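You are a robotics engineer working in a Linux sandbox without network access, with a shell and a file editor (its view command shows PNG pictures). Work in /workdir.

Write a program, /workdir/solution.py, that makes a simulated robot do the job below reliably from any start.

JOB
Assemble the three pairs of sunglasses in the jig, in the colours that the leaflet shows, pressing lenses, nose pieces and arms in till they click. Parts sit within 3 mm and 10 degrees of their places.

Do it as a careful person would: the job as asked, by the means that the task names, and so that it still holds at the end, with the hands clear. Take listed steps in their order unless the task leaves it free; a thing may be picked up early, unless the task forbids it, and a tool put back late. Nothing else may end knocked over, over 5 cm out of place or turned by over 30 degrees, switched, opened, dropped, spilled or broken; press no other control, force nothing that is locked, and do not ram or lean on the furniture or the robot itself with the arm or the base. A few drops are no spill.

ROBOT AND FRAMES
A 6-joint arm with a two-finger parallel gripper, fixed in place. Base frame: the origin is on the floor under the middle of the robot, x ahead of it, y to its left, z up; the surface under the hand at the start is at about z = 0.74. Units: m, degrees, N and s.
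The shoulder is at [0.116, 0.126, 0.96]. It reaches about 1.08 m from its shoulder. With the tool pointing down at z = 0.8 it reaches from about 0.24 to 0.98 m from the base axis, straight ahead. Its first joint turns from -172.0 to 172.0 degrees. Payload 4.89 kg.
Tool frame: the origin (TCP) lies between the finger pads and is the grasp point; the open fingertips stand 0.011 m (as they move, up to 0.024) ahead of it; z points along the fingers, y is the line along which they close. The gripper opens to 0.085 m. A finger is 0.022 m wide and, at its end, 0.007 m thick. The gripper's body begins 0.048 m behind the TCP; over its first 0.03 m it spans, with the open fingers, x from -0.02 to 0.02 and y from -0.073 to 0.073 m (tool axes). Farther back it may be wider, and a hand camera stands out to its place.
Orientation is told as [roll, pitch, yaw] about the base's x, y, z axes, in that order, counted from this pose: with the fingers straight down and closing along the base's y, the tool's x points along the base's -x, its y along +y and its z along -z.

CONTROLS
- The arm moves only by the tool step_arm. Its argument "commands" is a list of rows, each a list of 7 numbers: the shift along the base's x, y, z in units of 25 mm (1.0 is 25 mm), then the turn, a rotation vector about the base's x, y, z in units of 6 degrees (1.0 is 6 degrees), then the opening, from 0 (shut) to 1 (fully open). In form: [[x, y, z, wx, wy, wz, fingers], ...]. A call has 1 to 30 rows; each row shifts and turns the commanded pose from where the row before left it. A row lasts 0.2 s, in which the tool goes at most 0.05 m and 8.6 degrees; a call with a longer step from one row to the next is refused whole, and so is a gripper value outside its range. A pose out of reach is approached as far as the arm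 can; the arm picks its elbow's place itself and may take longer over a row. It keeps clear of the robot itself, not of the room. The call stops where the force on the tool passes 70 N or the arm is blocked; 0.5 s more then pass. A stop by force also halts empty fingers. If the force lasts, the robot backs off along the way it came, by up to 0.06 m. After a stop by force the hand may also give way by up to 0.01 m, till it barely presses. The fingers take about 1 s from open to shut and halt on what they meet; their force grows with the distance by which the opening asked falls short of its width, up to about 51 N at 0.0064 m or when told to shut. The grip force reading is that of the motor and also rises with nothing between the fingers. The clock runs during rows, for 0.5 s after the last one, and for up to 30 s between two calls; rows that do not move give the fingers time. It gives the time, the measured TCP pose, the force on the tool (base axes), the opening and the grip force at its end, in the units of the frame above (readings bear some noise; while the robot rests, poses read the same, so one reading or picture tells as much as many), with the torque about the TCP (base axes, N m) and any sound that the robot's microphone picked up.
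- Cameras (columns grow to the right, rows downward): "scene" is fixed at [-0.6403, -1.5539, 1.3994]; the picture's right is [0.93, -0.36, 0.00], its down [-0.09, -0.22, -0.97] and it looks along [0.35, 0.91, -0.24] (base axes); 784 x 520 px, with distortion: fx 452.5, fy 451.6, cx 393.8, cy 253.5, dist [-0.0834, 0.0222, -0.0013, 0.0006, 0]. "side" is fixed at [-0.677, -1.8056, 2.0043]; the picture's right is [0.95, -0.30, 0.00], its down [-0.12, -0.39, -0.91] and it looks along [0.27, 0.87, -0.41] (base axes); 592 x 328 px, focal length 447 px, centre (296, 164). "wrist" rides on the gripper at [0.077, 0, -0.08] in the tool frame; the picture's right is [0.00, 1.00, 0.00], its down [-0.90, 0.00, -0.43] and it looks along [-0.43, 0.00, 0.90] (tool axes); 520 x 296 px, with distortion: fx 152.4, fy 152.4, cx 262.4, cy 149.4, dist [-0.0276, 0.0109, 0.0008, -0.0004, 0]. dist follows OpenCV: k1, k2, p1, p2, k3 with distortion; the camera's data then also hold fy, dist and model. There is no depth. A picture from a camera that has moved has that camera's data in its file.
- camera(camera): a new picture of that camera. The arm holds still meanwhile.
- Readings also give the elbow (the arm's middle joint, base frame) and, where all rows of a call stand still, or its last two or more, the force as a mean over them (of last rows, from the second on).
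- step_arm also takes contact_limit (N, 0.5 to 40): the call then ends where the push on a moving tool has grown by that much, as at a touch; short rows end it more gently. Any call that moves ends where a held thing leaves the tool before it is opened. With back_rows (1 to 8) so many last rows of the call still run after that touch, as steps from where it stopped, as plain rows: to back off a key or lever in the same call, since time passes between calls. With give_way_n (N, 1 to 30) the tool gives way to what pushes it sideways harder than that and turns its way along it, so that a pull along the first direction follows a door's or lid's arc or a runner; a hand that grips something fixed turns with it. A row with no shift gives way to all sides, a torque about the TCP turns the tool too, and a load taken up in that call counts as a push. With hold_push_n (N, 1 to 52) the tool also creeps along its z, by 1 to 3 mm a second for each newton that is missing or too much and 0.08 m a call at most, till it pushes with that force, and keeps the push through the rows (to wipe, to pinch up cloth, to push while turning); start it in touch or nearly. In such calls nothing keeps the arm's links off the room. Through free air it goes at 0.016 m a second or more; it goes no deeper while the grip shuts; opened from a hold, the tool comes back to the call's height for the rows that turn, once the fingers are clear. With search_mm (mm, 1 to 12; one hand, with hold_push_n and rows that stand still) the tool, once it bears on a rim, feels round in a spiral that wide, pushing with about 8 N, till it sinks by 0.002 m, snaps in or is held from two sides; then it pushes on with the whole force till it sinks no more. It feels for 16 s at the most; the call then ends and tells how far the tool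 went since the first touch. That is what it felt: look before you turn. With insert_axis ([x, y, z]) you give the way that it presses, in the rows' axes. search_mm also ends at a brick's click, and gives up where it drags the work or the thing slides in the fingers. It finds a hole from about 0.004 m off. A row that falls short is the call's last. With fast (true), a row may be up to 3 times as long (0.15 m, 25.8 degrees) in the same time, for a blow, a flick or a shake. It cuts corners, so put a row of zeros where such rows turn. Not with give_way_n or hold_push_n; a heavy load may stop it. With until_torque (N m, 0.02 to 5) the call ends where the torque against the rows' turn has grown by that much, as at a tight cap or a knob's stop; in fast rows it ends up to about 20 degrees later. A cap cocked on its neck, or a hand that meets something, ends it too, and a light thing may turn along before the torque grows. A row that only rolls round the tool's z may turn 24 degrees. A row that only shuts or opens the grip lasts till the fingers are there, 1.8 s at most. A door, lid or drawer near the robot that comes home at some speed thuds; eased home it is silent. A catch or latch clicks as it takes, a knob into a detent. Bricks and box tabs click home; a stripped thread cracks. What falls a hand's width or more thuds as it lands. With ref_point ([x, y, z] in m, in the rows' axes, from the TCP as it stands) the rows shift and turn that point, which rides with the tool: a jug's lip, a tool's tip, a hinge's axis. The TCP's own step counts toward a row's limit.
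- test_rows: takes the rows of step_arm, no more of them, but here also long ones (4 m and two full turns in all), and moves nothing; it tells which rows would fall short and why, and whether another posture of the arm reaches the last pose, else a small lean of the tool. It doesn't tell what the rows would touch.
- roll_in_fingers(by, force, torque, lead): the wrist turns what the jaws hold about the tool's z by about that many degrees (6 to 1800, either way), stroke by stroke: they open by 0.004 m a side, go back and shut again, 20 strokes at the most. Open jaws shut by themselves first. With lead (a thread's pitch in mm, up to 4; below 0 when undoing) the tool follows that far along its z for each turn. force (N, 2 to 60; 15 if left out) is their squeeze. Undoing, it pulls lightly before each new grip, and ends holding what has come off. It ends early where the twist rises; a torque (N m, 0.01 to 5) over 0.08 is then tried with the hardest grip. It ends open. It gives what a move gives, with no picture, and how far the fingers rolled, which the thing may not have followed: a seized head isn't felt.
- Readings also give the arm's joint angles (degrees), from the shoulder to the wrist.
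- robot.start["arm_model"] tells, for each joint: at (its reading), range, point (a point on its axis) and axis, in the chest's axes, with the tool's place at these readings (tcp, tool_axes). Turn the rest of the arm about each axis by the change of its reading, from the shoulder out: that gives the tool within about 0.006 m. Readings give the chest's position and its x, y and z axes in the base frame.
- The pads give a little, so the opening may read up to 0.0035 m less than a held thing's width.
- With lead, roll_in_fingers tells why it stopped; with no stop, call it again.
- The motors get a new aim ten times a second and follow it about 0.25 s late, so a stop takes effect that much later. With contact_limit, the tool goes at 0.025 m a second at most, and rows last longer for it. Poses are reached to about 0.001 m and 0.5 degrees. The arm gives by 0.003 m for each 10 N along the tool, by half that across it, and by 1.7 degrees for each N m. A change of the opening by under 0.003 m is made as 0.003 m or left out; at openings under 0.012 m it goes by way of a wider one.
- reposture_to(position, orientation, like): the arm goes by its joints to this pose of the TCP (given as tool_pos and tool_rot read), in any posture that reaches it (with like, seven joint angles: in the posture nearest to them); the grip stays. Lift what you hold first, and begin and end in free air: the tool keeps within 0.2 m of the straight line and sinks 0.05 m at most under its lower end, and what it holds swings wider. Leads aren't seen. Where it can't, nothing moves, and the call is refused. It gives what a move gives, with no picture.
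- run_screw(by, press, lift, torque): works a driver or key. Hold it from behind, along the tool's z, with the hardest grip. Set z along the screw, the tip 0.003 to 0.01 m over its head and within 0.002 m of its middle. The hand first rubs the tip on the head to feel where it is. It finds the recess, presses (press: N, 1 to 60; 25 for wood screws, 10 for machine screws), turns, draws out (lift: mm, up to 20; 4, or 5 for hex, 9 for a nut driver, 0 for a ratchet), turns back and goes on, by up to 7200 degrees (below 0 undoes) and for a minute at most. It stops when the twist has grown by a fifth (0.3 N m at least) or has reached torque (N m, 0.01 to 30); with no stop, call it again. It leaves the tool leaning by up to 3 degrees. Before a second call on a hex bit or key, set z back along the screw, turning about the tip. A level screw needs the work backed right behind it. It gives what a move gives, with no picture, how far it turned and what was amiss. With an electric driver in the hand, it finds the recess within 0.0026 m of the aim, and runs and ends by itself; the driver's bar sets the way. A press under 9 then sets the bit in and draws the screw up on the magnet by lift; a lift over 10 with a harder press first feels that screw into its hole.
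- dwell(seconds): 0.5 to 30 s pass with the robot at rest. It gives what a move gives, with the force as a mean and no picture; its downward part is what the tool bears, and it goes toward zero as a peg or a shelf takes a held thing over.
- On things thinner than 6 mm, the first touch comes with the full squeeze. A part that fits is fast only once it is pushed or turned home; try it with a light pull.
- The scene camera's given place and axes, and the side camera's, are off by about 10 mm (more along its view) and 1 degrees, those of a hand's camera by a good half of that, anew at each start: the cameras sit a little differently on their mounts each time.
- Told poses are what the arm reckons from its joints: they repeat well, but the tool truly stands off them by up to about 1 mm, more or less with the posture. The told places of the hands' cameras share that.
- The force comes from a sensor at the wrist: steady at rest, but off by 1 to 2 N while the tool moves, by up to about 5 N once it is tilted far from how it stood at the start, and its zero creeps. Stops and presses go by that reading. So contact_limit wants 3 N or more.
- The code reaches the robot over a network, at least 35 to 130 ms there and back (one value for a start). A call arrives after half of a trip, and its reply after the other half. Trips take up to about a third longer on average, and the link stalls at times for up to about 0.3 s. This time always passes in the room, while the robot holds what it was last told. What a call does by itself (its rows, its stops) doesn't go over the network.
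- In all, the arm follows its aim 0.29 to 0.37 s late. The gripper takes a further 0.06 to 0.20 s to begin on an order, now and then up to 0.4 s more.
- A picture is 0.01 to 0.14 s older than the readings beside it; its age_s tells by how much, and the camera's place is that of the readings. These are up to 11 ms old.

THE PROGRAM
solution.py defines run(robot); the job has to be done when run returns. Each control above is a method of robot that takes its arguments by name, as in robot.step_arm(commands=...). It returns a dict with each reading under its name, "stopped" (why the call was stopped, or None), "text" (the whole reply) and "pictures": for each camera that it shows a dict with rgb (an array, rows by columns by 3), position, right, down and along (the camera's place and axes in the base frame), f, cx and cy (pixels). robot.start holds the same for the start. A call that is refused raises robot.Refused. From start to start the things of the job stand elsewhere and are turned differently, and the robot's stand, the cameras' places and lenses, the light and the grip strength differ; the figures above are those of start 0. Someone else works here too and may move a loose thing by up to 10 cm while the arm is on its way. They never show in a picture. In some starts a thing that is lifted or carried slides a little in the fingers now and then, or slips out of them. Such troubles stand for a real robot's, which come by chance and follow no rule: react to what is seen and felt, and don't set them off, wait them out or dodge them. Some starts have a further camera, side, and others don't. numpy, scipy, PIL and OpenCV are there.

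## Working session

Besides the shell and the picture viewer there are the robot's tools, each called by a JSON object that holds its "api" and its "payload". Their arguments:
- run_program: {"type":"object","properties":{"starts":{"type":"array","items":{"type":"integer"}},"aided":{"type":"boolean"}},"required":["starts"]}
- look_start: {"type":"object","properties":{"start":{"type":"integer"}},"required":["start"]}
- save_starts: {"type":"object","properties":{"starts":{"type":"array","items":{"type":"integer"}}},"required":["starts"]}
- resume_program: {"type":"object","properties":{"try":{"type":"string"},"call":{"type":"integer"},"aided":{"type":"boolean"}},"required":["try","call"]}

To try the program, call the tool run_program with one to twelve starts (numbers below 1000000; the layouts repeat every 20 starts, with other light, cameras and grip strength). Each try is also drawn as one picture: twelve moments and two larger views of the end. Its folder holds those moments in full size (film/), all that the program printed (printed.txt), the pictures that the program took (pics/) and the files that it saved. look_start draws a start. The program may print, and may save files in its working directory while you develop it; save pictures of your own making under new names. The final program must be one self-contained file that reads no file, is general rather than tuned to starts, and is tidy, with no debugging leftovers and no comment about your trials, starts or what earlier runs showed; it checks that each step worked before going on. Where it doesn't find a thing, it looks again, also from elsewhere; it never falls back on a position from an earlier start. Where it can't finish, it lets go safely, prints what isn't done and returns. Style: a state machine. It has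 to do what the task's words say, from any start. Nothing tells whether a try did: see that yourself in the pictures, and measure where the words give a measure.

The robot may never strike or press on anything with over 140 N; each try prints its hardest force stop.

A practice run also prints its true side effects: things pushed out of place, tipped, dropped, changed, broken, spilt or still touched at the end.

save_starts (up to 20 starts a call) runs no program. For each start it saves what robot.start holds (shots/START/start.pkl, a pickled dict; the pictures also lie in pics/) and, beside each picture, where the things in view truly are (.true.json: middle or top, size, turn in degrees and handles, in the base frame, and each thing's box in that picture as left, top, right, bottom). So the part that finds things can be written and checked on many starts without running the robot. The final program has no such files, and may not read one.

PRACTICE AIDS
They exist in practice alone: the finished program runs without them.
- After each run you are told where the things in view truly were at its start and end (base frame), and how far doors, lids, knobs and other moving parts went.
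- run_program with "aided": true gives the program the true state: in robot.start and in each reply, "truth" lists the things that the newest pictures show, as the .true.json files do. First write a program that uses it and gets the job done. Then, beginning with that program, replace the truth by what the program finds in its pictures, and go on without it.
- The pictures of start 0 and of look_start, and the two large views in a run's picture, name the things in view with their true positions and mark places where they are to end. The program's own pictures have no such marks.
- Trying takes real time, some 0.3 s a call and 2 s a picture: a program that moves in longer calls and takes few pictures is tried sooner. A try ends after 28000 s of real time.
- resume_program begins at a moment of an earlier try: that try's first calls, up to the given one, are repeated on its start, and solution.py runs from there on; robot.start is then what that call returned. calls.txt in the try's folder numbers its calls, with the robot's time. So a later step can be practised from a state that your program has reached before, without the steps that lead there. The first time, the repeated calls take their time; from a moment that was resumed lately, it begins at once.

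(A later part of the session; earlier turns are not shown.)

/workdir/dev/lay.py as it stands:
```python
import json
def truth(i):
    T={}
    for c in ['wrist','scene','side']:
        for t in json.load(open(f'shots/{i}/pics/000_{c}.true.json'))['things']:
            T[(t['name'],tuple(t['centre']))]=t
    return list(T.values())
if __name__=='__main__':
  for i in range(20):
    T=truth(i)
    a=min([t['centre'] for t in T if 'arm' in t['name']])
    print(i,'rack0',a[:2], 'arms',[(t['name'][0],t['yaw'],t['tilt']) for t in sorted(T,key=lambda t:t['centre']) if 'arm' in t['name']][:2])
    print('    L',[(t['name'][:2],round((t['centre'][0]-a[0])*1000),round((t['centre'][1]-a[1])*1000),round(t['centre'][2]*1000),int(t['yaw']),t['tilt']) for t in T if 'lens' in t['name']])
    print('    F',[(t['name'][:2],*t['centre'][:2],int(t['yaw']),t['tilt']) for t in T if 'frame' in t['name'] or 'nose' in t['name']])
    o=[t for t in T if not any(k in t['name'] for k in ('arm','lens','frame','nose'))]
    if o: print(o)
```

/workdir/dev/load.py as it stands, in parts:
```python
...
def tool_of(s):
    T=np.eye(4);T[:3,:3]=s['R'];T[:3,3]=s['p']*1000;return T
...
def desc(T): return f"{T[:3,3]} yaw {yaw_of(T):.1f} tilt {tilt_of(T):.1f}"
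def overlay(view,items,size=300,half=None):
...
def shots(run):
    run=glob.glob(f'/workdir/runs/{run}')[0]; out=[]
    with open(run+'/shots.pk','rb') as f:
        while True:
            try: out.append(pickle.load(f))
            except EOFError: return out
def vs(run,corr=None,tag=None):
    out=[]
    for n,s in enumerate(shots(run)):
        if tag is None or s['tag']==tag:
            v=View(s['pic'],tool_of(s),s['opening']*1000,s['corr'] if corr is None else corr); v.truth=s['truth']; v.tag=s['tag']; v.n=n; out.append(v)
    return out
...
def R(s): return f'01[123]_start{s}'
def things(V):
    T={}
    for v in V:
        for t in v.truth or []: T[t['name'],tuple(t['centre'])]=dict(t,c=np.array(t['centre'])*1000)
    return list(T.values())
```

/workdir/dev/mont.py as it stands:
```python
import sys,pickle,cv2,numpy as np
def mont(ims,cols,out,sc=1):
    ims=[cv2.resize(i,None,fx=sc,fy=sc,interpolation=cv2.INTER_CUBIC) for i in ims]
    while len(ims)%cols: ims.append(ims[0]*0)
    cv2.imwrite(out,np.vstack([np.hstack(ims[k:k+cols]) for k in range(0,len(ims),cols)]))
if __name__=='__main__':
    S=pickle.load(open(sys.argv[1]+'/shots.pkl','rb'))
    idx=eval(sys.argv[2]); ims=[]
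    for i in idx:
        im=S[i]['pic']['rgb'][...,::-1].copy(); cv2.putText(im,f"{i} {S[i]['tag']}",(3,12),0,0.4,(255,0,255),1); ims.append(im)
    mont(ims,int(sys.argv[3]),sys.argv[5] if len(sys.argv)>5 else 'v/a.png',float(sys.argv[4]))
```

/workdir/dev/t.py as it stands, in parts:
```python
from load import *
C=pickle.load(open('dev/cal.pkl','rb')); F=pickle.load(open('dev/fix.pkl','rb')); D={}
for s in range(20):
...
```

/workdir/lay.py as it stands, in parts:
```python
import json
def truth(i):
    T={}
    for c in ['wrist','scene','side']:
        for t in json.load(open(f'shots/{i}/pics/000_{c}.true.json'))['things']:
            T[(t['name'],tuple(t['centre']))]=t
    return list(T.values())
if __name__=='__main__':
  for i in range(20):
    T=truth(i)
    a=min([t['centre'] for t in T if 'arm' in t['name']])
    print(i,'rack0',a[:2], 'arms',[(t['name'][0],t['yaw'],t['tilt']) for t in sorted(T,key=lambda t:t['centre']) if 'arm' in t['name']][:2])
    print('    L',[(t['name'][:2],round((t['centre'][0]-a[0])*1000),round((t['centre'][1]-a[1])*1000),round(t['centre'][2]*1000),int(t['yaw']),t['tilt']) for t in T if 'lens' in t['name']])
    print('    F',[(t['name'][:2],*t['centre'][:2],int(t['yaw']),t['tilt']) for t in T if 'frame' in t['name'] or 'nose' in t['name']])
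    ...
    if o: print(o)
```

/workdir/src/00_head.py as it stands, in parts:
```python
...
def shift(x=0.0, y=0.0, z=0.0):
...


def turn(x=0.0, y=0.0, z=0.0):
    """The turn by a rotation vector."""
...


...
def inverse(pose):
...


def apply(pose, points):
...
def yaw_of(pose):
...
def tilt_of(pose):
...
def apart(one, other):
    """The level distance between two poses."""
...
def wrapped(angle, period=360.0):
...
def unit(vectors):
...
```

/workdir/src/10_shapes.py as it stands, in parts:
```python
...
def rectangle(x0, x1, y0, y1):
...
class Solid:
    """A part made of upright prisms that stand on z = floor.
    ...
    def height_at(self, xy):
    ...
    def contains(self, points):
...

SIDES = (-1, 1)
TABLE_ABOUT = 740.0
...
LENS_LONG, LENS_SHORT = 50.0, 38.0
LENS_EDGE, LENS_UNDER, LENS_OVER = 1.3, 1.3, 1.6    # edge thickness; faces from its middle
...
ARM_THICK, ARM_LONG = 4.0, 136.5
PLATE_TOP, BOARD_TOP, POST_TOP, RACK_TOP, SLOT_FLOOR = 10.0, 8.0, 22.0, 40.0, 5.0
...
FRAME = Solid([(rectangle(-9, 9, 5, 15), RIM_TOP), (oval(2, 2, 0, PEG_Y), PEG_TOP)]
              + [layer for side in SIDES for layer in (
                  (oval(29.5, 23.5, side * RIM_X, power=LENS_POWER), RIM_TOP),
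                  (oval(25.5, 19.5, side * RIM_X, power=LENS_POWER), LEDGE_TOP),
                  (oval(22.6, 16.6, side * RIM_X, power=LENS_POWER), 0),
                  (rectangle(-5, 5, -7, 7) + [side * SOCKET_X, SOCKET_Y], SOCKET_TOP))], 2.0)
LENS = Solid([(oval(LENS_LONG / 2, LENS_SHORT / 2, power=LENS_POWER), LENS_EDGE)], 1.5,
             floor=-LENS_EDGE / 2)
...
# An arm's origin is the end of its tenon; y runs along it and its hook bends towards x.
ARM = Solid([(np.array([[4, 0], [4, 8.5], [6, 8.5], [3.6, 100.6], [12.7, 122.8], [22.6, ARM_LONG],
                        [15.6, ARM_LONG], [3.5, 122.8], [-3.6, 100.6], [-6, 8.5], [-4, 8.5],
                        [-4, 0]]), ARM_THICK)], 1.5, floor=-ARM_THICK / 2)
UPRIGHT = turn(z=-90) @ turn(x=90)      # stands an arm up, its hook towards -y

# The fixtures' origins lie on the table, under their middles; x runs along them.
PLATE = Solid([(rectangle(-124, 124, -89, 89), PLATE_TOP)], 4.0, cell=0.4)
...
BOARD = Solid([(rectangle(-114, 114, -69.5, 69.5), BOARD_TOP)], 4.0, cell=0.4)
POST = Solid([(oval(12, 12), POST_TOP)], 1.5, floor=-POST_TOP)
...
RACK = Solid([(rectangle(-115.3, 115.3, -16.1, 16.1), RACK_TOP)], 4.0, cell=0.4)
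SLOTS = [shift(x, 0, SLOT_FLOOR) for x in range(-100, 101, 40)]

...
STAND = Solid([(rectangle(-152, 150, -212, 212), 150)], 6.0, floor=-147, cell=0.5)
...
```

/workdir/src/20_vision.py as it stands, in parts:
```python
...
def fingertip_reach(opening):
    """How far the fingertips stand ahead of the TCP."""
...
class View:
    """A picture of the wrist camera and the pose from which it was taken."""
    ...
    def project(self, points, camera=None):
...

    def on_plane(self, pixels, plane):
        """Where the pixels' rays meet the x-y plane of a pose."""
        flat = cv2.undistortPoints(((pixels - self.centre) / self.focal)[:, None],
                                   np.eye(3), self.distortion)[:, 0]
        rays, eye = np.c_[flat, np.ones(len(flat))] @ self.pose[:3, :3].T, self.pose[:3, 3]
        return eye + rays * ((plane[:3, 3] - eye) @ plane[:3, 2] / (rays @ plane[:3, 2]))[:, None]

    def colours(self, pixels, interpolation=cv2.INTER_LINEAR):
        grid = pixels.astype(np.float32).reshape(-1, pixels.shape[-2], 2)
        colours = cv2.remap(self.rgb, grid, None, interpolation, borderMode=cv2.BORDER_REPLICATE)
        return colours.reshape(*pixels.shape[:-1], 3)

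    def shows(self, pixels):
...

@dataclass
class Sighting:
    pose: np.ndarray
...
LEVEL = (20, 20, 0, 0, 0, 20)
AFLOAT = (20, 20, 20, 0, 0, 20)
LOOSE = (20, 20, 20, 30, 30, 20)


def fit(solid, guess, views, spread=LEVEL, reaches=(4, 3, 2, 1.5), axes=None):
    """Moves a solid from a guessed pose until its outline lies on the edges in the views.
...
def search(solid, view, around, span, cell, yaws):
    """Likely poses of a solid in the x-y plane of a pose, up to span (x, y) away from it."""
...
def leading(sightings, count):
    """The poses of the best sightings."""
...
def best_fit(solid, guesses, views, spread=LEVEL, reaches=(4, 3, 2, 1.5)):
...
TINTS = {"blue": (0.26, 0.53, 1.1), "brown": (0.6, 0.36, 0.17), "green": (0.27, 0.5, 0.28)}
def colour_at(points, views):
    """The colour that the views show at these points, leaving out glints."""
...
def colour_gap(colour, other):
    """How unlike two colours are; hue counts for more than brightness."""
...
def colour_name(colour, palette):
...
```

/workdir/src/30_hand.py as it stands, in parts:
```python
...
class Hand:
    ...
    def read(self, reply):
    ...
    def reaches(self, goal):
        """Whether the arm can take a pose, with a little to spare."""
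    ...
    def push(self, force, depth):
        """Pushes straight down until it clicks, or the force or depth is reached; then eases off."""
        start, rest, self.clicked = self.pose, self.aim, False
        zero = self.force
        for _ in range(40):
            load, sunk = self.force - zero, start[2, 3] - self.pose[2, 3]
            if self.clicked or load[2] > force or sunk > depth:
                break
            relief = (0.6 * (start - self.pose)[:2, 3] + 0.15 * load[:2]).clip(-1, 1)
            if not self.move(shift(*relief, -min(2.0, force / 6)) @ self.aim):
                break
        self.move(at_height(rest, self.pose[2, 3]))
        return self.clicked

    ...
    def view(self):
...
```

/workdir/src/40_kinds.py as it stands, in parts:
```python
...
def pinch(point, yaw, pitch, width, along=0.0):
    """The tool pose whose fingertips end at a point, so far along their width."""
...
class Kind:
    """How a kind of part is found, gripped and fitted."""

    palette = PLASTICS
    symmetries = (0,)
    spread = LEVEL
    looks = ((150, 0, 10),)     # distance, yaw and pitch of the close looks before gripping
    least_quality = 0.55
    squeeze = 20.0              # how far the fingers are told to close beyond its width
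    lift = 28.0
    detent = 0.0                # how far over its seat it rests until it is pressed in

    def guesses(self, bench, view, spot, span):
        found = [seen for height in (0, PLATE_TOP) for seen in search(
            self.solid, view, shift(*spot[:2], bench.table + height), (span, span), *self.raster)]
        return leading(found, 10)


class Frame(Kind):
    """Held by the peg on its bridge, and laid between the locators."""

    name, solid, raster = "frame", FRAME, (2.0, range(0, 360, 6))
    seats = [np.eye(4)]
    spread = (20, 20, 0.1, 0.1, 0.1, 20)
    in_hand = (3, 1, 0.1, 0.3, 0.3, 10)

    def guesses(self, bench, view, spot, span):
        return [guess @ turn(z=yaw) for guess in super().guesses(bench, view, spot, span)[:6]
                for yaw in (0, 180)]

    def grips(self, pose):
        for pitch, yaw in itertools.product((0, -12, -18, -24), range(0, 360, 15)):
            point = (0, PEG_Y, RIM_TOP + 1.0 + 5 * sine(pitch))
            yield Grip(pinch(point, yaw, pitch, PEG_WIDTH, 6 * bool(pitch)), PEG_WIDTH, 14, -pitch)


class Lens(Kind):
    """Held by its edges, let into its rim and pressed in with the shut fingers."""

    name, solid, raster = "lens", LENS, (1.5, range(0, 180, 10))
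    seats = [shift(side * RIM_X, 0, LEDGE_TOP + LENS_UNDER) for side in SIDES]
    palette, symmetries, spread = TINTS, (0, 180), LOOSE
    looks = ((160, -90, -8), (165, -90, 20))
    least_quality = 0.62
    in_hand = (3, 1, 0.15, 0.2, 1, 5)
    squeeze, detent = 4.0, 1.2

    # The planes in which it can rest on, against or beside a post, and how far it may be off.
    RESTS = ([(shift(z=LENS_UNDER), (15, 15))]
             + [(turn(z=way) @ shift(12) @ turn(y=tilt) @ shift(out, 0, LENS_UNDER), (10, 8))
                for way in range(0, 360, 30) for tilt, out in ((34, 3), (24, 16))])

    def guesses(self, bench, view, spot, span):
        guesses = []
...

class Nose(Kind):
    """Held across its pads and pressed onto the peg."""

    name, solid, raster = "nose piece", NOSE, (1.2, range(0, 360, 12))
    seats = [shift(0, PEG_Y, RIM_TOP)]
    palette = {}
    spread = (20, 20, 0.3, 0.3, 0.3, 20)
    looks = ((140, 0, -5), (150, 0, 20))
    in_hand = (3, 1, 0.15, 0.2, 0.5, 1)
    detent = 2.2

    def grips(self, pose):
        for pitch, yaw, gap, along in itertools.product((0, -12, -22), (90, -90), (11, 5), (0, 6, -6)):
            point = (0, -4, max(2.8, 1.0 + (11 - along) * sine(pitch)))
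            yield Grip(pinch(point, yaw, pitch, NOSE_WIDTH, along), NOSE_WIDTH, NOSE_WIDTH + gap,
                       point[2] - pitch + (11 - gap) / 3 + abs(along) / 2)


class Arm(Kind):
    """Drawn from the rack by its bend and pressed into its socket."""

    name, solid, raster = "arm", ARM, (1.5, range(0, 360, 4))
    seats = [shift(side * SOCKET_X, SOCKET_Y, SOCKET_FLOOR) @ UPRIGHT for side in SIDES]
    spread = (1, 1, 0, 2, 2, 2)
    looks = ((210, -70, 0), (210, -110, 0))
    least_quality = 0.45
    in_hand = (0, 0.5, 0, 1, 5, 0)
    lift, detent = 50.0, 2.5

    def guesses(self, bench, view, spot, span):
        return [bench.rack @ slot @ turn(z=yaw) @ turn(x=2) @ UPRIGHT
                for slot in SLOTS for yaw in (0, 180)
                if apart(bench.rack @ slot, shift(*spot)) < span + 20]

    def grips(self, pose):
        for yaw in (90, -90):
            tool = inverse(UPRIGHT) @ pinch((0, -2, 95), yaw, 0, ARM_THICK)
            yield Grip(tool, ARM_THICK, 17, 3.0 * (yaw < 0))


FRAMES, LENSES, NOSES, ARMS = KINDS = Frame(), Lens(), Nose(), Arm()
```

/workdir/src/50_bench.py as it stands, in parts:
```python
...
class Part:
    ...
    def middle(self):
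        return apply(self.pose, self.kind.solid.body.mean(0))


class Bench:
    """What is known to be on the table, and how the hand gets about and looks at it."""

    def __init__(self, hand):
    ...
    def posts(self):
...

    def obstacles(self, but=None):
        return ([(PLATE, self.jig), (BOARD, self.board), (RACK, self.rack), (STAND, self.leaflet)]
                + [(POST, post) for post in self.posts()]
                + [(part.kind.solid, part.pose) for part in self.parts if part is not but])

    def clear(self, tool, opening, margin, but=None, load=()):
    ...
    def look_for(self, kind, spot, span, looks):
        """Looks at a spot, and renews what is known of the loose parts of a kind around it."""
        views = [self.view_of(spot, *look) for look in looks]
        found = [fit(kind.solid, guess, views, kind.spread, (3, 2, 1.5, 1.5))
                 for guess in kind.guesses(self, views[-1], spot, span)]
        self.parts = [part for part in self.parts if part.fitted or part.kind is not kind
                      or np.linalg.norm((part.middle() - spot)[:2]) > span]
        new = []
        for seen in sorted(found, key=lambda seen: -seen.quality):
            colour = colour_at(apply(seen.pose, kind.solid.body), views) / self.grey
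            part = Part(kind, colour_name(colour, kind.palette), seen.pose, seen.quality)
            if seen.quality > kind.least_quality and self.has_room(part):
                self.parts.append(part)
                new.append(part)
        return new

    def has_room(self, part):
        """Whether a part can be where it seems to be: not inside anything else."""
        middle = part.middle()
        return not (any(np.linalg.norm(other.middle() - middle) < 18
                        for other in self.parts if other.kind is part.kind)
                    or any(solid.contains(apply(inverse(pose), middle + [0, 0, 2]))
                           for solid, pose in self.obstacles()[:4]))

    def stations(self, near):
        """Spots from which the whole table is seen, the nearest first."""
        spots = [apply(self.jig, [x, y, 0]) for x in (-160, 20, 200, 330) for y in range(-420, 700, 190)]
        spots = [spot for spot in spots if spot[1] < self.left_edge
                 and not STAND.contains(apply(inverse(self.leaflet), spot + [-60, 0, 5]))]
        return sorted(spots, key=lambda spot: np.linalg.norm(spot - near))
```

View /workdir/v/a.png

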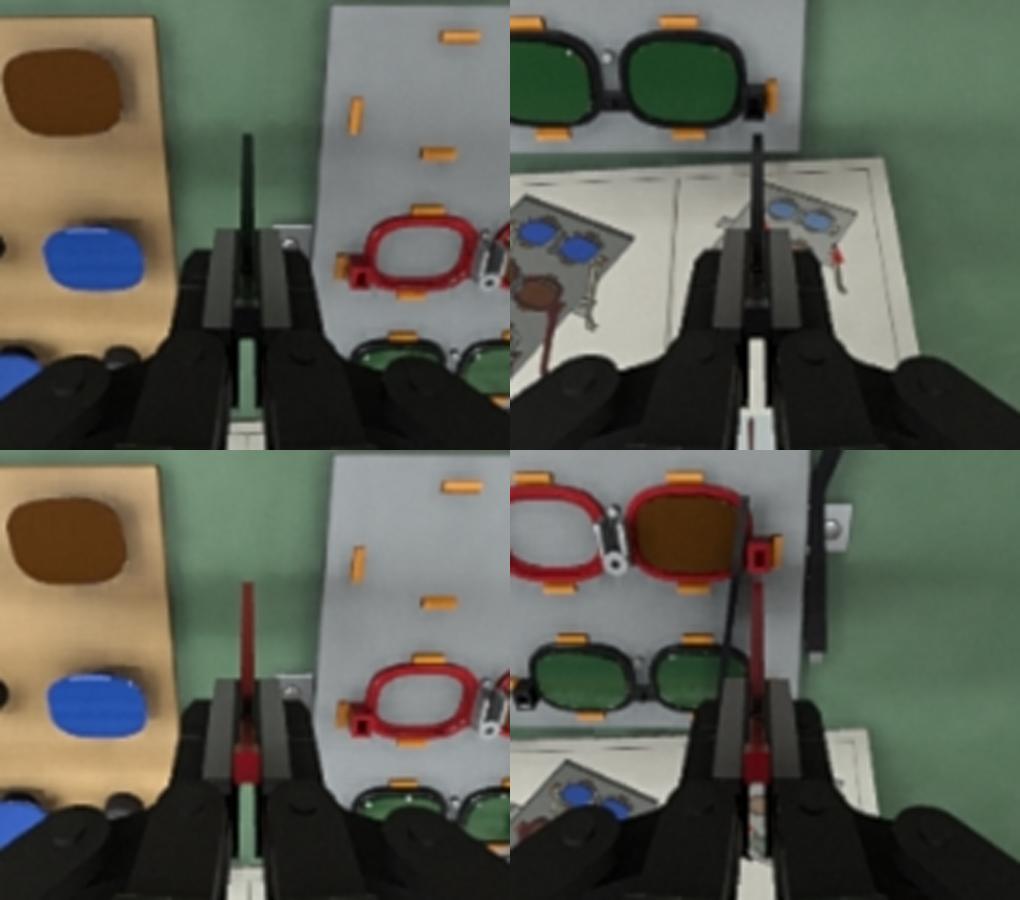

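```bash
cd /workdir && cat > dev/t1.py <<'E'
from load import *
S=shots('014_start9')
def mk(n):
    s=S[n]; v=View(s['pic'],tool_of(s),s['opening']*1000,s['corr']); v.truth=s['truth']; v.n=n; v.tag=s['tag']; return v
tg=np.array([740,-10,742.])
c=[]
for n in range(302,len(S)):
    v=mk(n); px=v.project(tg[None])
    if v.shows(px)[0]: c.append((round(np.linalg.norm(v.pose[:3,3]-tg)),n,v.pose[:3,3]-tg))
c.sort(key=lambda a:a[0]); print(c[:8])
ims=[]
for _,n,_ in c[:1]+c[5:6]:
    v=mk(n); k=5
    xs=630+np.arange(220*k)/k; ys=40-np.arange(90*k)/k
    g=np.stack(np.broadcast_arrays(xs,ys[:,None],743.6),-1)
    im=v.colours(v.project(g),cv2.INTER_CUBIC)[...,::-1].clip(0,255).astype(np.uint8).copy()
    for x in range(0,220,10):
        for y in range(0,90,10): cv2.circle(im,(x*k,y*k),1,(0,255,255),-1)
    ims.append(im); print([(t['name'],t['centre'],t['size'],t['yaw'],t['tilt']) for t in v.truth if 'arm' in t['name']])
cv2.imwrite('v/a.png',np.vstack(ims))
E
python dev/t1.py
```

```text
[(207, 305, array([ -4.31,  39.46, 203.37])), (207, 391, array([ -4.35,  38.51, 203.34])), (208, 349, array([ -4.61,  39.2 , 203.97])), (208, 370, array([ -4.93,  39.71, 203.66])), (208, 412, array([ -3.35,  38.7 , 204.24])), (208, 433, array([ -4.54,  39.18, 203.95])), (208, 454, array([ -5.72,  40.57, 203.86])), (223, 390, array([-23.55,  89.11, 203.14]))]
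[('black arm', [0.77, 0.002, 0.743], [0.005, 0.028, 0.136], -108.0, 89), ('black arm', [0.799, -0.081, 0.759], [0.005, 0.028, 0.136], 78.0, 90), ('red arm', [0.709, -0.022, 0.746], [0.005, 0.028, 0.136], 124.0, 94), ('red arm', [0.704, -0.064, 0.76], [0.005, 0.028, 0.136], 97.0, 97)]
[('black arm', [0.77, 0.002, 0.743], [0.005, 0.028, 0.136], -108.0, 89), ('black arm', [0.799, -0.081, 0.759], [0.005, 0.028, 0.136], 78.0, 90), ('red arm', [0.709, -0.022, 0.746], [0.005, 0.028, 0.136], 124.0, 94), ('red arm', [0.704, -0.064, 0.76], [0.005, 0.028, 0.136], 97.0, 97)]
```

View /workdir/v/a.png

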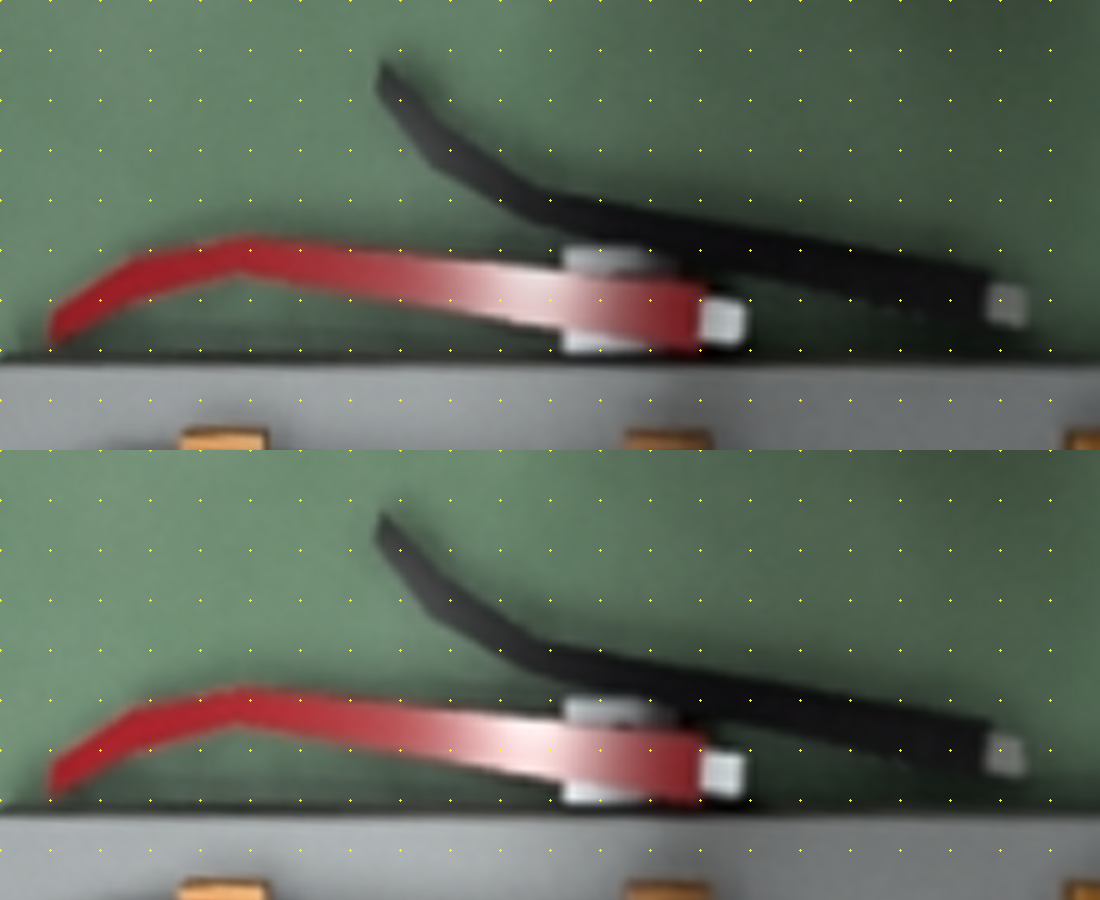

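```bash
cd /workdir && cat > dev/t2.py <<'E'
from load import *
from lay import truth
cal=pickle.load(open('dev/cal.pkl','rb')); fix=pickle.load(open('dev/fix.pkl','rb'))
im=np.full((900,1400,3),255,np.uint8)
P=lambda p:(int(700-p[1]),int(560-p[0]))
for s in range(20):
    jig=cal[s][1]; o=jig[:3,3]
    for t in truth(s):
        c=np.array(t['centre'])*1000-o
        col=(0,0,255) if 'frame' in t['name'] else (0,150,0) if 'nose' in t['name'] else (255,0,0)
        cv2.circle(im,P(c),4,col,-1)
        if 'frame' in t['name'] or 'nose' in t['name']: cv2.putText(im,str(s),P(c),0,0.35,(0,0,0))
    L=apply(fix[s][0],[[-147,-210,0],[-147,210,0],[147,210,0],[147,-210,0]])-o
    cv2.polylines(im,[np.array([P(p) for p in L])],True,(180,180,180))
cv2.rectangle(im,P((124,89)),P((-124,-89)),(0,0,0))
for x in range(-300,600,100): cv2.putText(im,str(x),P((x,690)),0,0.4,(0,0,0))
for y in range(-600,700,100): cv2.putText(im,str(y),P((-320,y)),0,0.4,(0,0,0))
cv2.imwrite('v/a.png',im[:, :1250])
# table mosaic of one layout
ims=[]
for s in (9,2):
    corr,jig=cal[s]; V=vs(R(s),corr); k=2.4
    xs=np.arange(700,-450,-k); ys=np.arange(760,-760,-k)
    g=apply(jig,np.stack(np.broadcast_arrays(xs[:,None],ys,0),-1)); out=np.zeros(g.shape); best=np.full(g.shape[:2],1e9)
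    for v in V[:3]+V[21:]:
        px=v.project(g); d=np.linalg.norm((g-v.pose[:3,3])[...,:2],axis=2)/(v.pose[2,3]-740); ok=v.shows(px)&(d<best)&(((g-v.pose[:3,3])@v.pose[:3,2])>20)
        out[ok]=v.colours(px)[ok]; best[ok]=d[ok]
    o=out[...,::-1].clip(0,255).astype(np.uint8).copy()
    for x in range(-400,700,100):
        for y in range(-700,800,100): cv2.circle(o,(int((760-y)/k),int((700-x)/k)),2 if x or y else 4,(255,0,255),-1)
    ims.append(o)
cv2.imwrite('v/b.png',np.hstack(ims))
E
python dev/t2.py
```

```text
(no output)
```

View /workdir/v/a.png

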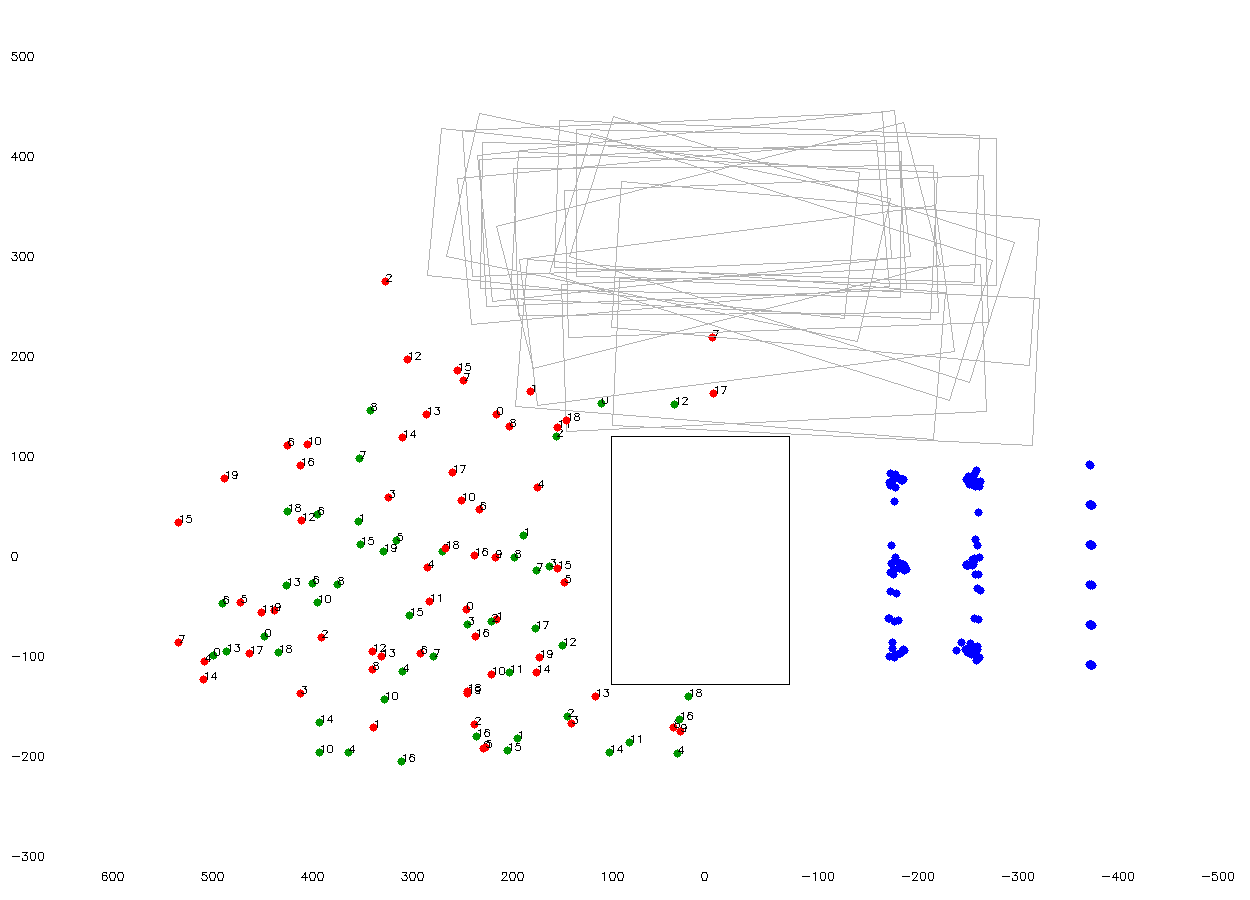

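View /workdir/v/b.png

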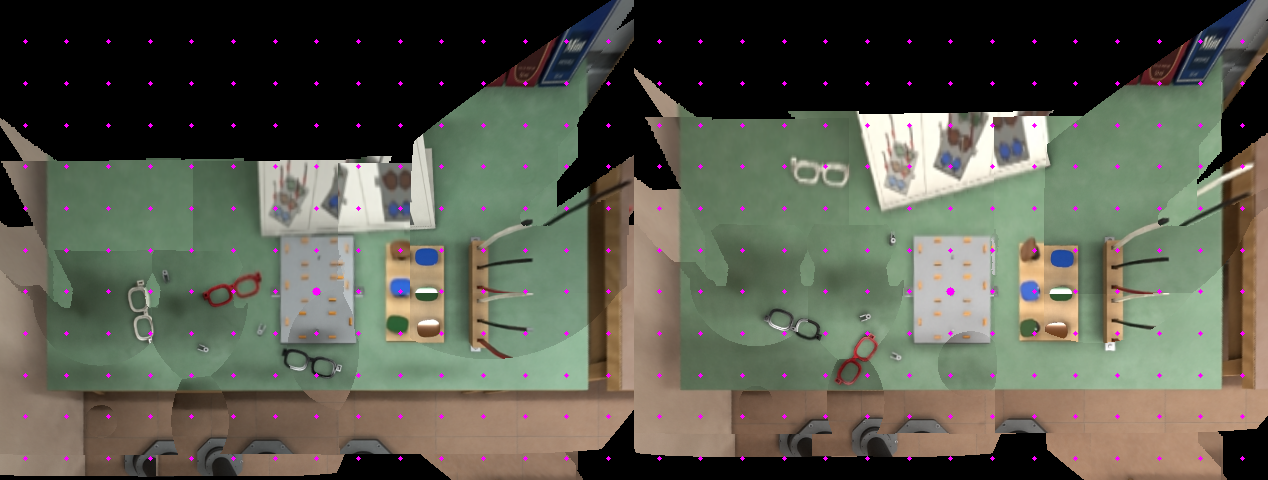

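```bash
cd /workdir && python - <<'E'
import re
def sub(f,a,b,n=1):
    s=open(f).read(); assert a in s,(f,a); open(f,'w').write(s.replace(a,b) if n==0 else s.replace(a,b,n))
f='src/10_shapes.py'
sub(f,'''SIDES = (-1, 1)''','''class Edge:
    """A single straight edge, which can be fitted like a solid."""

    def __init__(self, start, end):
        self.points = np.linspace(start, end, 7)

    def edges_from(self, eye):
        return self.points, unit(np.gradient(self.points, axis=0))


SIDES = (-1, 1)''')
sub(f,'''ARM = Solid([(np.array([[4, 0], [4, 8.5], [6, 8.5], [3.6, 100.6], [12.7, 122.8], [22.6, ARM_LONG],
                        [15.6, ARM_LONG], [3.5, 122.8], [-3.6, 100.6], [-6, 8.5], [-4, 8.5],
                        [-4, 0]]), ARM_THICK)], 1.5, floor=-ARM_THICK / 2)
''','''ARM = Solid([(np.array([[4, 0], [4, 8.5], [6, 8.5], [3.6, 100.6], [12.7, 122.8], [22.6, ARM_LONG],
                        [15.6, ARM_LONG], [3.5, 122.8], [-3.6, 100.6], [-6, 8.5], [-4, 8.5],
                        [-4, 0]]), ARM_THICK)], 1.5, floor=-ARM_THICK / 2)
SHOULDERS = [Edge((side * 6, 8.5, -0.6), (side * 6, 8.5, 0.6)) for side in SIDES]
''')
sub(f,'''SLOTS = [''','''FULL_RACK = Solid([(rectangle(-128, 128, -8, 8), SLOT_FLOOR + ARM_LONG)], 4.0, cell=0.4)
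SLOTS = [''')

f='src/30_hand.py'
sub(f,'''        start, rest, self.clicked = self.pose, self.aim, False
        zero = self.force
''','''        start, rest, zero = self.pose, self.aim, self.force
''')

f='src/40_kinds.py'
sub(f,'''    def guesses(self, bench, view, spot, span):
        found = [seen for height in (0, PLATE_TOP) for seen in search(
            self.solid, view, shift(*spot[:2], bench.table + height), (span, span), *self.raster)]
        return leading(found, 10)
''','''    underside = 0.0             # how far its origin is from what it lies on

    def lying(self, bench, view, spot, span, heights=(0, BOARD_TOP, PLATE_TOP)):
        """Likely poses of parts that lie flat on the table or on a fixture."""
        found = []
        for height in heights:
            plane = shift(*spot[:2], bench.table + height + self.underside)
            found += [seen for seen in search(self.solid, view, plane, (span, span), *self.raster)
                      if height in bench.ground(apply(seen.pose, AROUND))]
        return leading(found, 10)

    def sightings(self, bench, views, spot, span):
        return [fit(self.solid, guess, views, self.spread, CLOSE)
                for guess in self.lying(bench, views[-1], spot, span)]
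''')
sub(f,'''pressed in

    underside''','''pressed in
    underside''')
sub(f,'''@dataclass
class Grip:''','''AROUND = np.c_[rectangle(-2.5, 2.5, -2.5, 2.5), np.zeros(4)]


@dataclass
class Grip:''')
sub(f,'''    def guesses(self, bench, view, spot, span):
        return [guess @ turn(z=yaw) for guess in super().guesses(bench, view, spot, span)[:6]
                for yaw in (0, 180)]
''','''    def sightings(self, bench, views, spot, span):
        return [best_fit(FRAME, [guess, guess @ turn(z=180)], views, self.spread, CLOSE)
                for guess in self.lying(bench, views[-1], spot, span)[:6]]
''')
sub(f,'''    in_hand = (3, 1, 0.1, 0.3, 0.3, 10)''','''    least_quality = 0.65
    in_hand = (3, 1, 0.1, 0.3, 0.3, 10)''')
s=open(f).read()
a=s.index('    squeeze, detent = 4.0, 1.2'); b=s.index('class Nose')
s=s[:a]+'''    squeeze, detent, underside = 4.0, 1.2, LENS_UNDER

    # The planes in which it can lean on a post.
    LEANS = [turn(z=way) @ shift(12) @ turn(y=tilt) @ shift(out, 0, LENS_UNDER)
             for way in range(0, 360, 30) for tilt, out in ((34, 3), (24, 16))]

    def sightings(self, bench, views, spot, span):
        """Its tilt shows poorly, so it is taken for level unless a slant fits clearly better."""
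        guesses = self.lying(bench, views[-1], spot, span, (0, BOARD_TOP, PLATE_TOP, POST_TOP))
        found = [fit(LENS, guess, views, LEVEL, CLOSE) for guess in guesses]
        for post in bench.posts():
            if apart(post, shift(*spot)) < span + 20:
                guesses += leading([seen for lean in self.LEANS for seen in
                                    search(LENS, views[-1], post @ lean, (10, 8), *self.raster)], 6)
        for guess in guesses:
            seen = fit(LENS, guess, views, LOOSE, CLOSE)
            edge = apply(seen.pose, LENS.points)
            if tilt_of(seen.pose) < 48 and -5 < min(edge[:, 2] - bench.table - bench.ground(edge)) < 7:
                found.append(Sighting(seen.pose, seen.quality - 0.08))
        return found

    def grips(self, pose):
        level = tilt_of(pose) < 0.5
        for yaw, pitch, along, (depth, shallow), gap in itertools.product(
                (0, 180, 90, -90), (0, 10, -10, 20, -20, 30, -30), (0, 4, -4, 7, -7),
                ((4.0, 0), (3.0, 1.5), (0.5, 12)), (7, 4.5)):
            width = LENS_LONG if yaw % 180 else LENS_SHORT
            grounded = depth < LENS_UNDER
            direct = level and width == LENS_SHORT and pitch == 0
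            if not (grounded and (pitch or tilt_of(pose) > 12)):
                yield Grip(pinch((0, 0, -depth), yaw, pitch, width, along), width, width + gap,
                           shallow + 6 * (not direct) + abs(pitch) / 20 + (along / 4.5) ** 2
                           + (7 - gap) / 2, direct, grounded)


'''+s[b:]
open(f,'w').write(s)
sub(f,"palette, symmetries, spread = TINTS, (0, 180), LOOSE","palette, symmetries = TINTS, (0, 180)")
sub(f,"least_quality = 0.62","least_quality = 0.6")
sub(f,'''    def guesses(self, bench, view, spot, span):
        return [bench.rack @ slot @ turn(z=yaw) @ turn(x=2) @ UPRIGHT
                for slot in SLOTS for yaw in (0, 180)
                if apart(bench.rack @ slot, shift(*spot)) < span + 20]
''','''    def sightings(self, bench, views, spot, span):
        return [fit(ARM, bench.rack @ slot @ turn(z=yaw) @ turn(x=2) @ UPRIGHT, views, self.spread, CLOSE)
                for slot in SLOTS for yaw in (0, 180)
                if apart(bench.rack @ slot, shift(*spot)) < span + 20]

    def sight_held(self, view, pose, reaches):
        """It is seen edge-on: its sides tell how it leans one way, its shoulder the other."""
        seen = super().sight_held(view, pose, reaches[-2:])
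        shoulder = SHOULDERS[int(apply(inverse(pose), view.pose[:3, 3])[0] > 0)]
        end = fit(shoulder, seen.pose, [view], (0, 0, 0, 0, 10, 0), reaches, view.fingertips())
        return Sighting(end.pose if end.quality > 0.5 else seen.pose, seen.quality)
''')
sub(f,"in_hand = (0, 0.5, 0, 1, 5, 0)","in_hand = (0, 0.5, 0, 1, 0, 0)")
sub(f,'''                for guess in self.lying(bench, views[-1], spot, span)]
''','''                for guess in self.lying(bench, views[-1], spot, span)]

    def sight_held(self, view, pose, reaches):
        return fit(self.solid, pose, [view], self.in_hand, reaches, view.fingertips())
''')

f='src/20_vision.py'
sub(f,'''LOOSE = (20, 20, 20, 30, 30, 20)
''','''LOOSE = (20, 20, 20, 30, 30, 20)
WIDE, CLOSE, FINE = (6, 4, 3, 2, 1.5), (3, 2, 1.5, 1.5), (2, 1.5)       # reaches, in pixels
''')
s=open(f).read(); a=s.index('    def on_plane'); b=s.index('    def colours')
open(f,'w').write(s[:a]+'''    def fingertips(self):
        return self.tool @ shift(z=fingertip_reach(self.opening) - 3)

'''+s[b:])

f='src/50_bench.py'
sub(f,'''    def obstacles(self, but=None):
        return ([(PLATE, self.jig), (BOARD, self.board), (RACK, self.rack), (STAND, self.leaflet)]
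                + [(POST, post) for post in self.posts()]
                + [(part.kind.solid, part.pose) for part in self.parts if part is not but])
''','''    def fixtures(self):
        return ([(PLATE, self.jig), (BOARD, self.board), (RACK, self.rack)]
                + [(POST, post) for post in self.posts()])

    def ground(self, points):
        """How high the fixtures stand over the table at these points."""
        return np.max([solid.height_at(apply(inverse(pose), points)[:, :2])
                       for solid, pose in self.fixtures()], axis=0)

    def obstacles(self, but):
        """All that is in the way; the hand goes among the racked arms only to take one."""
        return (self.fixtures() + [(STAND, self.leaflet)]
                + [(part.kind.solid, part.pose) for part in self.parts if part is not but]
                + [(FULL_RACK, self.rack)] * (but is None))
''')
s=open(f).read(); a=s.index('        found = [fit(kind.solid'); 
open(f,'w').write(s[:a]+'''        self.parts = [part for part in self.parts if part.fitted or part.kind is not kind
                      or np.linalg.norm((part.middle() - spot)[:2]) > span]
        return self.take_note(kind, kind.sightings(self, views, spot, span), views)

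    def take_note(self, kind, sightings, views):
        """Adds the sightings that are clear, of a likely colour and not already known."""
        new = []
        for seen in sorted(sightings, key=lambda seen: -seen.quality):
            colour = colour_at(apply(seen.pose, kind.solid.body), views) / self.grey
            part = Part(kind, colour_name(colour, kind.palette), seen.pose, seen.quality)
            if (seen.quality > kind.least_quality
                    and (kind is not LENSES or colour_gap(colour, TINTS[part.colour]) < 0.5)
                    and not any(part.overlaps(other) for other in self.parts if other.kind is kind)):
                self.parts.append(part)
                new.append(part)
        return new

    def stations(self, near):
        """Spots from which the whole table is seen, the nearest first."""
        spots = [apply(self.jig, [x, y, 0]) for x in (-150, 20, 190, 310) for y in range(-420, 700, 190)
                 if x < 300 or y > 0]
        spots = [spot for spot in spots if spot[1] < self.left_edge
                 and not STAND.contains(apply(inverse(self.leaflet), spot + [-60, 0, 5]))]
        return sorted(spots, key=lambda spot: np.linalg.norm(spot - near))
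''')
sub(f,'''        return apply(self.pose, self.kind.solid.body.mean(0))
''','''        return apply(self.pose, self.kind.solid.body.mean(0))

    def overlaps(self, other):
        inside = other.kind.solid.contains(apply(inverse(other.pose) @ self.pose, self.kind.solid.body))
        return inside.mean() > 0.15 or np.linalg.norm(other.middle() - self.middle()) < 22
''')
E
cat > dev/t3.py <<'E'
from load import *
from lay import truth
cal=pickle.load(open('dev/cal.pkl','rb')); fix=pickle.load(open('dev/fix.pkl','rb'))
E=[];G=[]
for s in range(20):
    corr,jig=cal[s]; V=vs(R(s),corr); b=Bench(None); b.jig=jig; b.table=jig[2,3]; b.leaflet,b.board,b.rack=fix[s]
    b.grey=colour_at(apply(jig,PLATE.body),V[4:11])
    if s==0: print([(v.n,desc(inverse(jig)@v.tool)) for v in V[14:21]])
    views=[V[i] for i in eval(sys.argv[1])]; t0=time.time()
    new=b.take_note(LENSES,LENSES.sightings(b,views,apply(b.board,[0,0,22]),130),views)
    T=[t for t in truth(s) if 'lens' in t['name']]; bad=[]
    for p in new:
        t=min(T,key=lambda t:np.linalg.norm(np.array(t['centre'])*1000-p.middle())); d=np.array(t['centre'])*1000-p.middle()
        g=colour_gap(colour_at(apply(p.pose,LENS.body),views)/b.grey,TINTS[p.colour]); G.append(g)
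        if np.linalg.norm(d)>4 or abs(tilt_of(p.pose)-t['tilt'])>(0.5 if t['tilt']<3 else 6) or p.colour not in t['name']: bad.append((p.colour,round(p.quality,2),d,round(tilt_of(p.pose)),t['tilt']))
        elif t['tilt']<3: E.append(wrapped(yaw_of(p.pose)-t['yaw'],180))
    print(s,len(new),round(min(p.quality for p in new),2),bad,round(time.time()-t0,1))
print(np.std(E),np.sort(np.abs(E))[-8:],np.sort(G)[-8:])
E
python dev/t3.py "17,18"
```

```text
[(14, '[ -90.72 -263.7    91.3 ] yaw -90.0 tilt 19.9'), (15, '[  -5.62 -263.47   91.1 ] yaw -90.0 tilt 19.9'), (16, '[  78.68 -264.24   91.6 ] yaw -90.0 tilt 19.9'), (17, '[  53.97 -226.35   79.4 ] yaw -90.0 tilt 10.0'), (18, '[ -66.03 -227.29   79.4 ] yaw -90.0 tilt 10.0'), (19, '[ -53.63 -220.19   78.3 ] yaw -0.1 tilt 0.1'), (20, '[  45.97 -220.25   78.8 ] yaw -0.1 tilt 0.1')]
0 6 0.83 [] 2.5
1 5 0.81 [] 2.4
2 6 0.68 [] 2.4
3 5 0.84 [('brown', np.float64(0.84), array([  4.02, -77.99,  -0.16]), 34, 0)] 2.3
4 5 0.68 [] 2.6
5 4 0.87 [] 2.7
6 5 0.76 [] 2.7
7 5 0.65 [('brown', np.float64(0.65), array([-0.33,  0.17,  0.39]), 20, 26)] 2.6
8 5 0.65 [('brown', np.float64(0.65), array([ 1.19, -3.76, -1.69]), 32, 33)] 2.8
9 6 0.79 [] 2.3
10 5 0.66 [] 2.3
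11 5 0.76 [] 2.4
12 5 0.72 [] 2.4
13 4 0.67 [] 2.5
14 6 0.7 [('blue', np.float64(0.72), array([-0.36, -0.21,  0.7 ]), 2, 0)] 2.7
15 6 0.71 [] 2.7
16 5 0.79 [] 2.7
17 5 0.8 [] 2.6
18 5 0.68 [] 2.3
19 4 0.83 [] 2.4
1.0721017210018202 [1.76 1.78 1.82 2.2  2.21 2.36 2.47 4.61] [0.32 0.33 0.36 0.37 0.38 0.43 0.44 0.45]
```

```bash
cd /workdir && cat > dev/t3.py <<'E'
from load import *
from lay import truth
cal=pickle.load(open('dev/cal.pkl','rb')); fix=pickle.load(open('dev/fix.pkl','rb'))
E=[];G=[];ims=[]
for s in range(20):
    corr,jig=cal[s]; V=vs(R(s),corr); b=Bench(None); b.jig=jig; b.table=jig[2,3]; b.leaflet,b.board,b.rack=fix[s]
    b.grey=colour_at(apply(jig,PLATE.body),V[4:11])
    views=[V[i] for i in eval(sys.argv[1])]; t0=time.time()
    S=LENSES.sightings(b,views,apply(b.board,[0,0,22]),130)
    new=b.take_note(LENSES,S,views)
    T=[t for t in things(V[14:21]) if 'lens' in t['name']]; bad=[]
    for p in new:
        t=min(T,key=lambda t:np.linalg.norm(t['c']-p.middle())); d=t['c']-p.middle()
        g=colour_gap(colour_at(apply(p.pose,LENS.body),views)/b.grey,TINTS[p.colour]); G.append(g)
        if np.linalg.norm(d)>4 or abs(tilt_of(p.pose)-t['tilt'])>(0.5 if t['tilt']<3 else 6) or p.colour not in t['name']: bad.append(f"BAD {p.colour} {p.quality:.2f} {d} {tilt_of(p.pose):.0f}/{t['tilt']}")
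        elif t['tilt']<3: E.append(wrapped(yaw_of(p.pose)-t['yaw'],180))
    for t in T:
        if min(np.linalg.norm(t['c']-p.middle()) for p in new)>6:
            n=[q for q in S if np.linalg.norm(t['c']-q.pose[:3,3])<5]
            if n:
                q=max(n,key=lambda q:q.quality); c=colour_at(apply(q.pose,LENS.body),views)/b.grey
                bad.append(f"MISS {t['name']} q{q.quality:.2f} {c}"); ims+=[overlay(v,[(LENS,q.pose)],120) for v in views]
            else: bad.append(f"NOGUESS {t['name']} {t['c']-b.board[:3,3]} t{t['tilt']}")
    print(s,len(new),round(min(p.quality for p in new),2),*bad)
print(np.std(E),np.sort(np.abs(E))[-8:],np.sort(G)[-8:])
if ims: mont(ims[:40],10,'v/a.png',1)
E
python dev/t3.py "17,18"
```

```text
0 6 0.83
1 5 0.81 NOGUESS brown lens [-95.6  -43.43  22.8 ] t35
2 6 0.68
3 5 0.84 NOGUESS green lens [ 25.55 -39.96  16.7 ] t23
4 5 0.68 NOGUESS green lens [  0.89 -31.56  23.3 ] t0
5 4 0.87 NOGUESS green lens [  3.97 -38.51  22.8 ] t0 NOGUESS brown lens [90.97 45.49 21.8 ] t34
6 5 0.76 NOGUESS green lens [  7.74 -44.31  23.  ] t36
7 5 0.65 BAD brown 0.65 [-0.33  0.17  0.39] 20/26 MISS brown lens q0.77 [0.88 0.64 0.5 ]
8 5 0.65 BAD brown 0.65 [ 1.19 -3.76 -1.69] 32/33 NOGUESS blue lens [ 96.04 -41.1   21.8 ] t34
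9 6 0.79
10 5 0.66 NOGUESS green lens [  4.93 -36.41  23.7 ] t0
11 5 0.76 NOGUESS green lens [  0.71 -32.24  23.2 ] t0
12 5 0.72 NOGUESS green lens [ -1.28 -31.84  23.1 ] t0
13 4 0.67 NOGUESS green lens [ -0.16 -37.5   22.9 ] t0 MISS blue lens q0.70 [0.5  0.73 1.03]
14 6 0.7 BAD blue 0.72 [-0.36 -0.21  0.7 ] 2/0
15 6 0.71
16 5 0.79 NOGUESS green lens [  5.1  -38.42  22.8 ] t0
17 5 0.8 MISS green lens q0.46 [0.44 0.56 0.31]
18 5 0.68 MISS green lens q0.31 [0.27 0.51 0.29]
19 4 0.83 MISS green lens q0.56 [0.39 0.49 0.26] MISS brown lens q0.70 [0.89 0.64 0.49]
1.0721017210018202 [1.76 1.78 1.82 2.2  2.21 2.36 2.47 4.61] [0.32 0.33 0.36 0.37 0.38 0.43 0.44 0.45]
```

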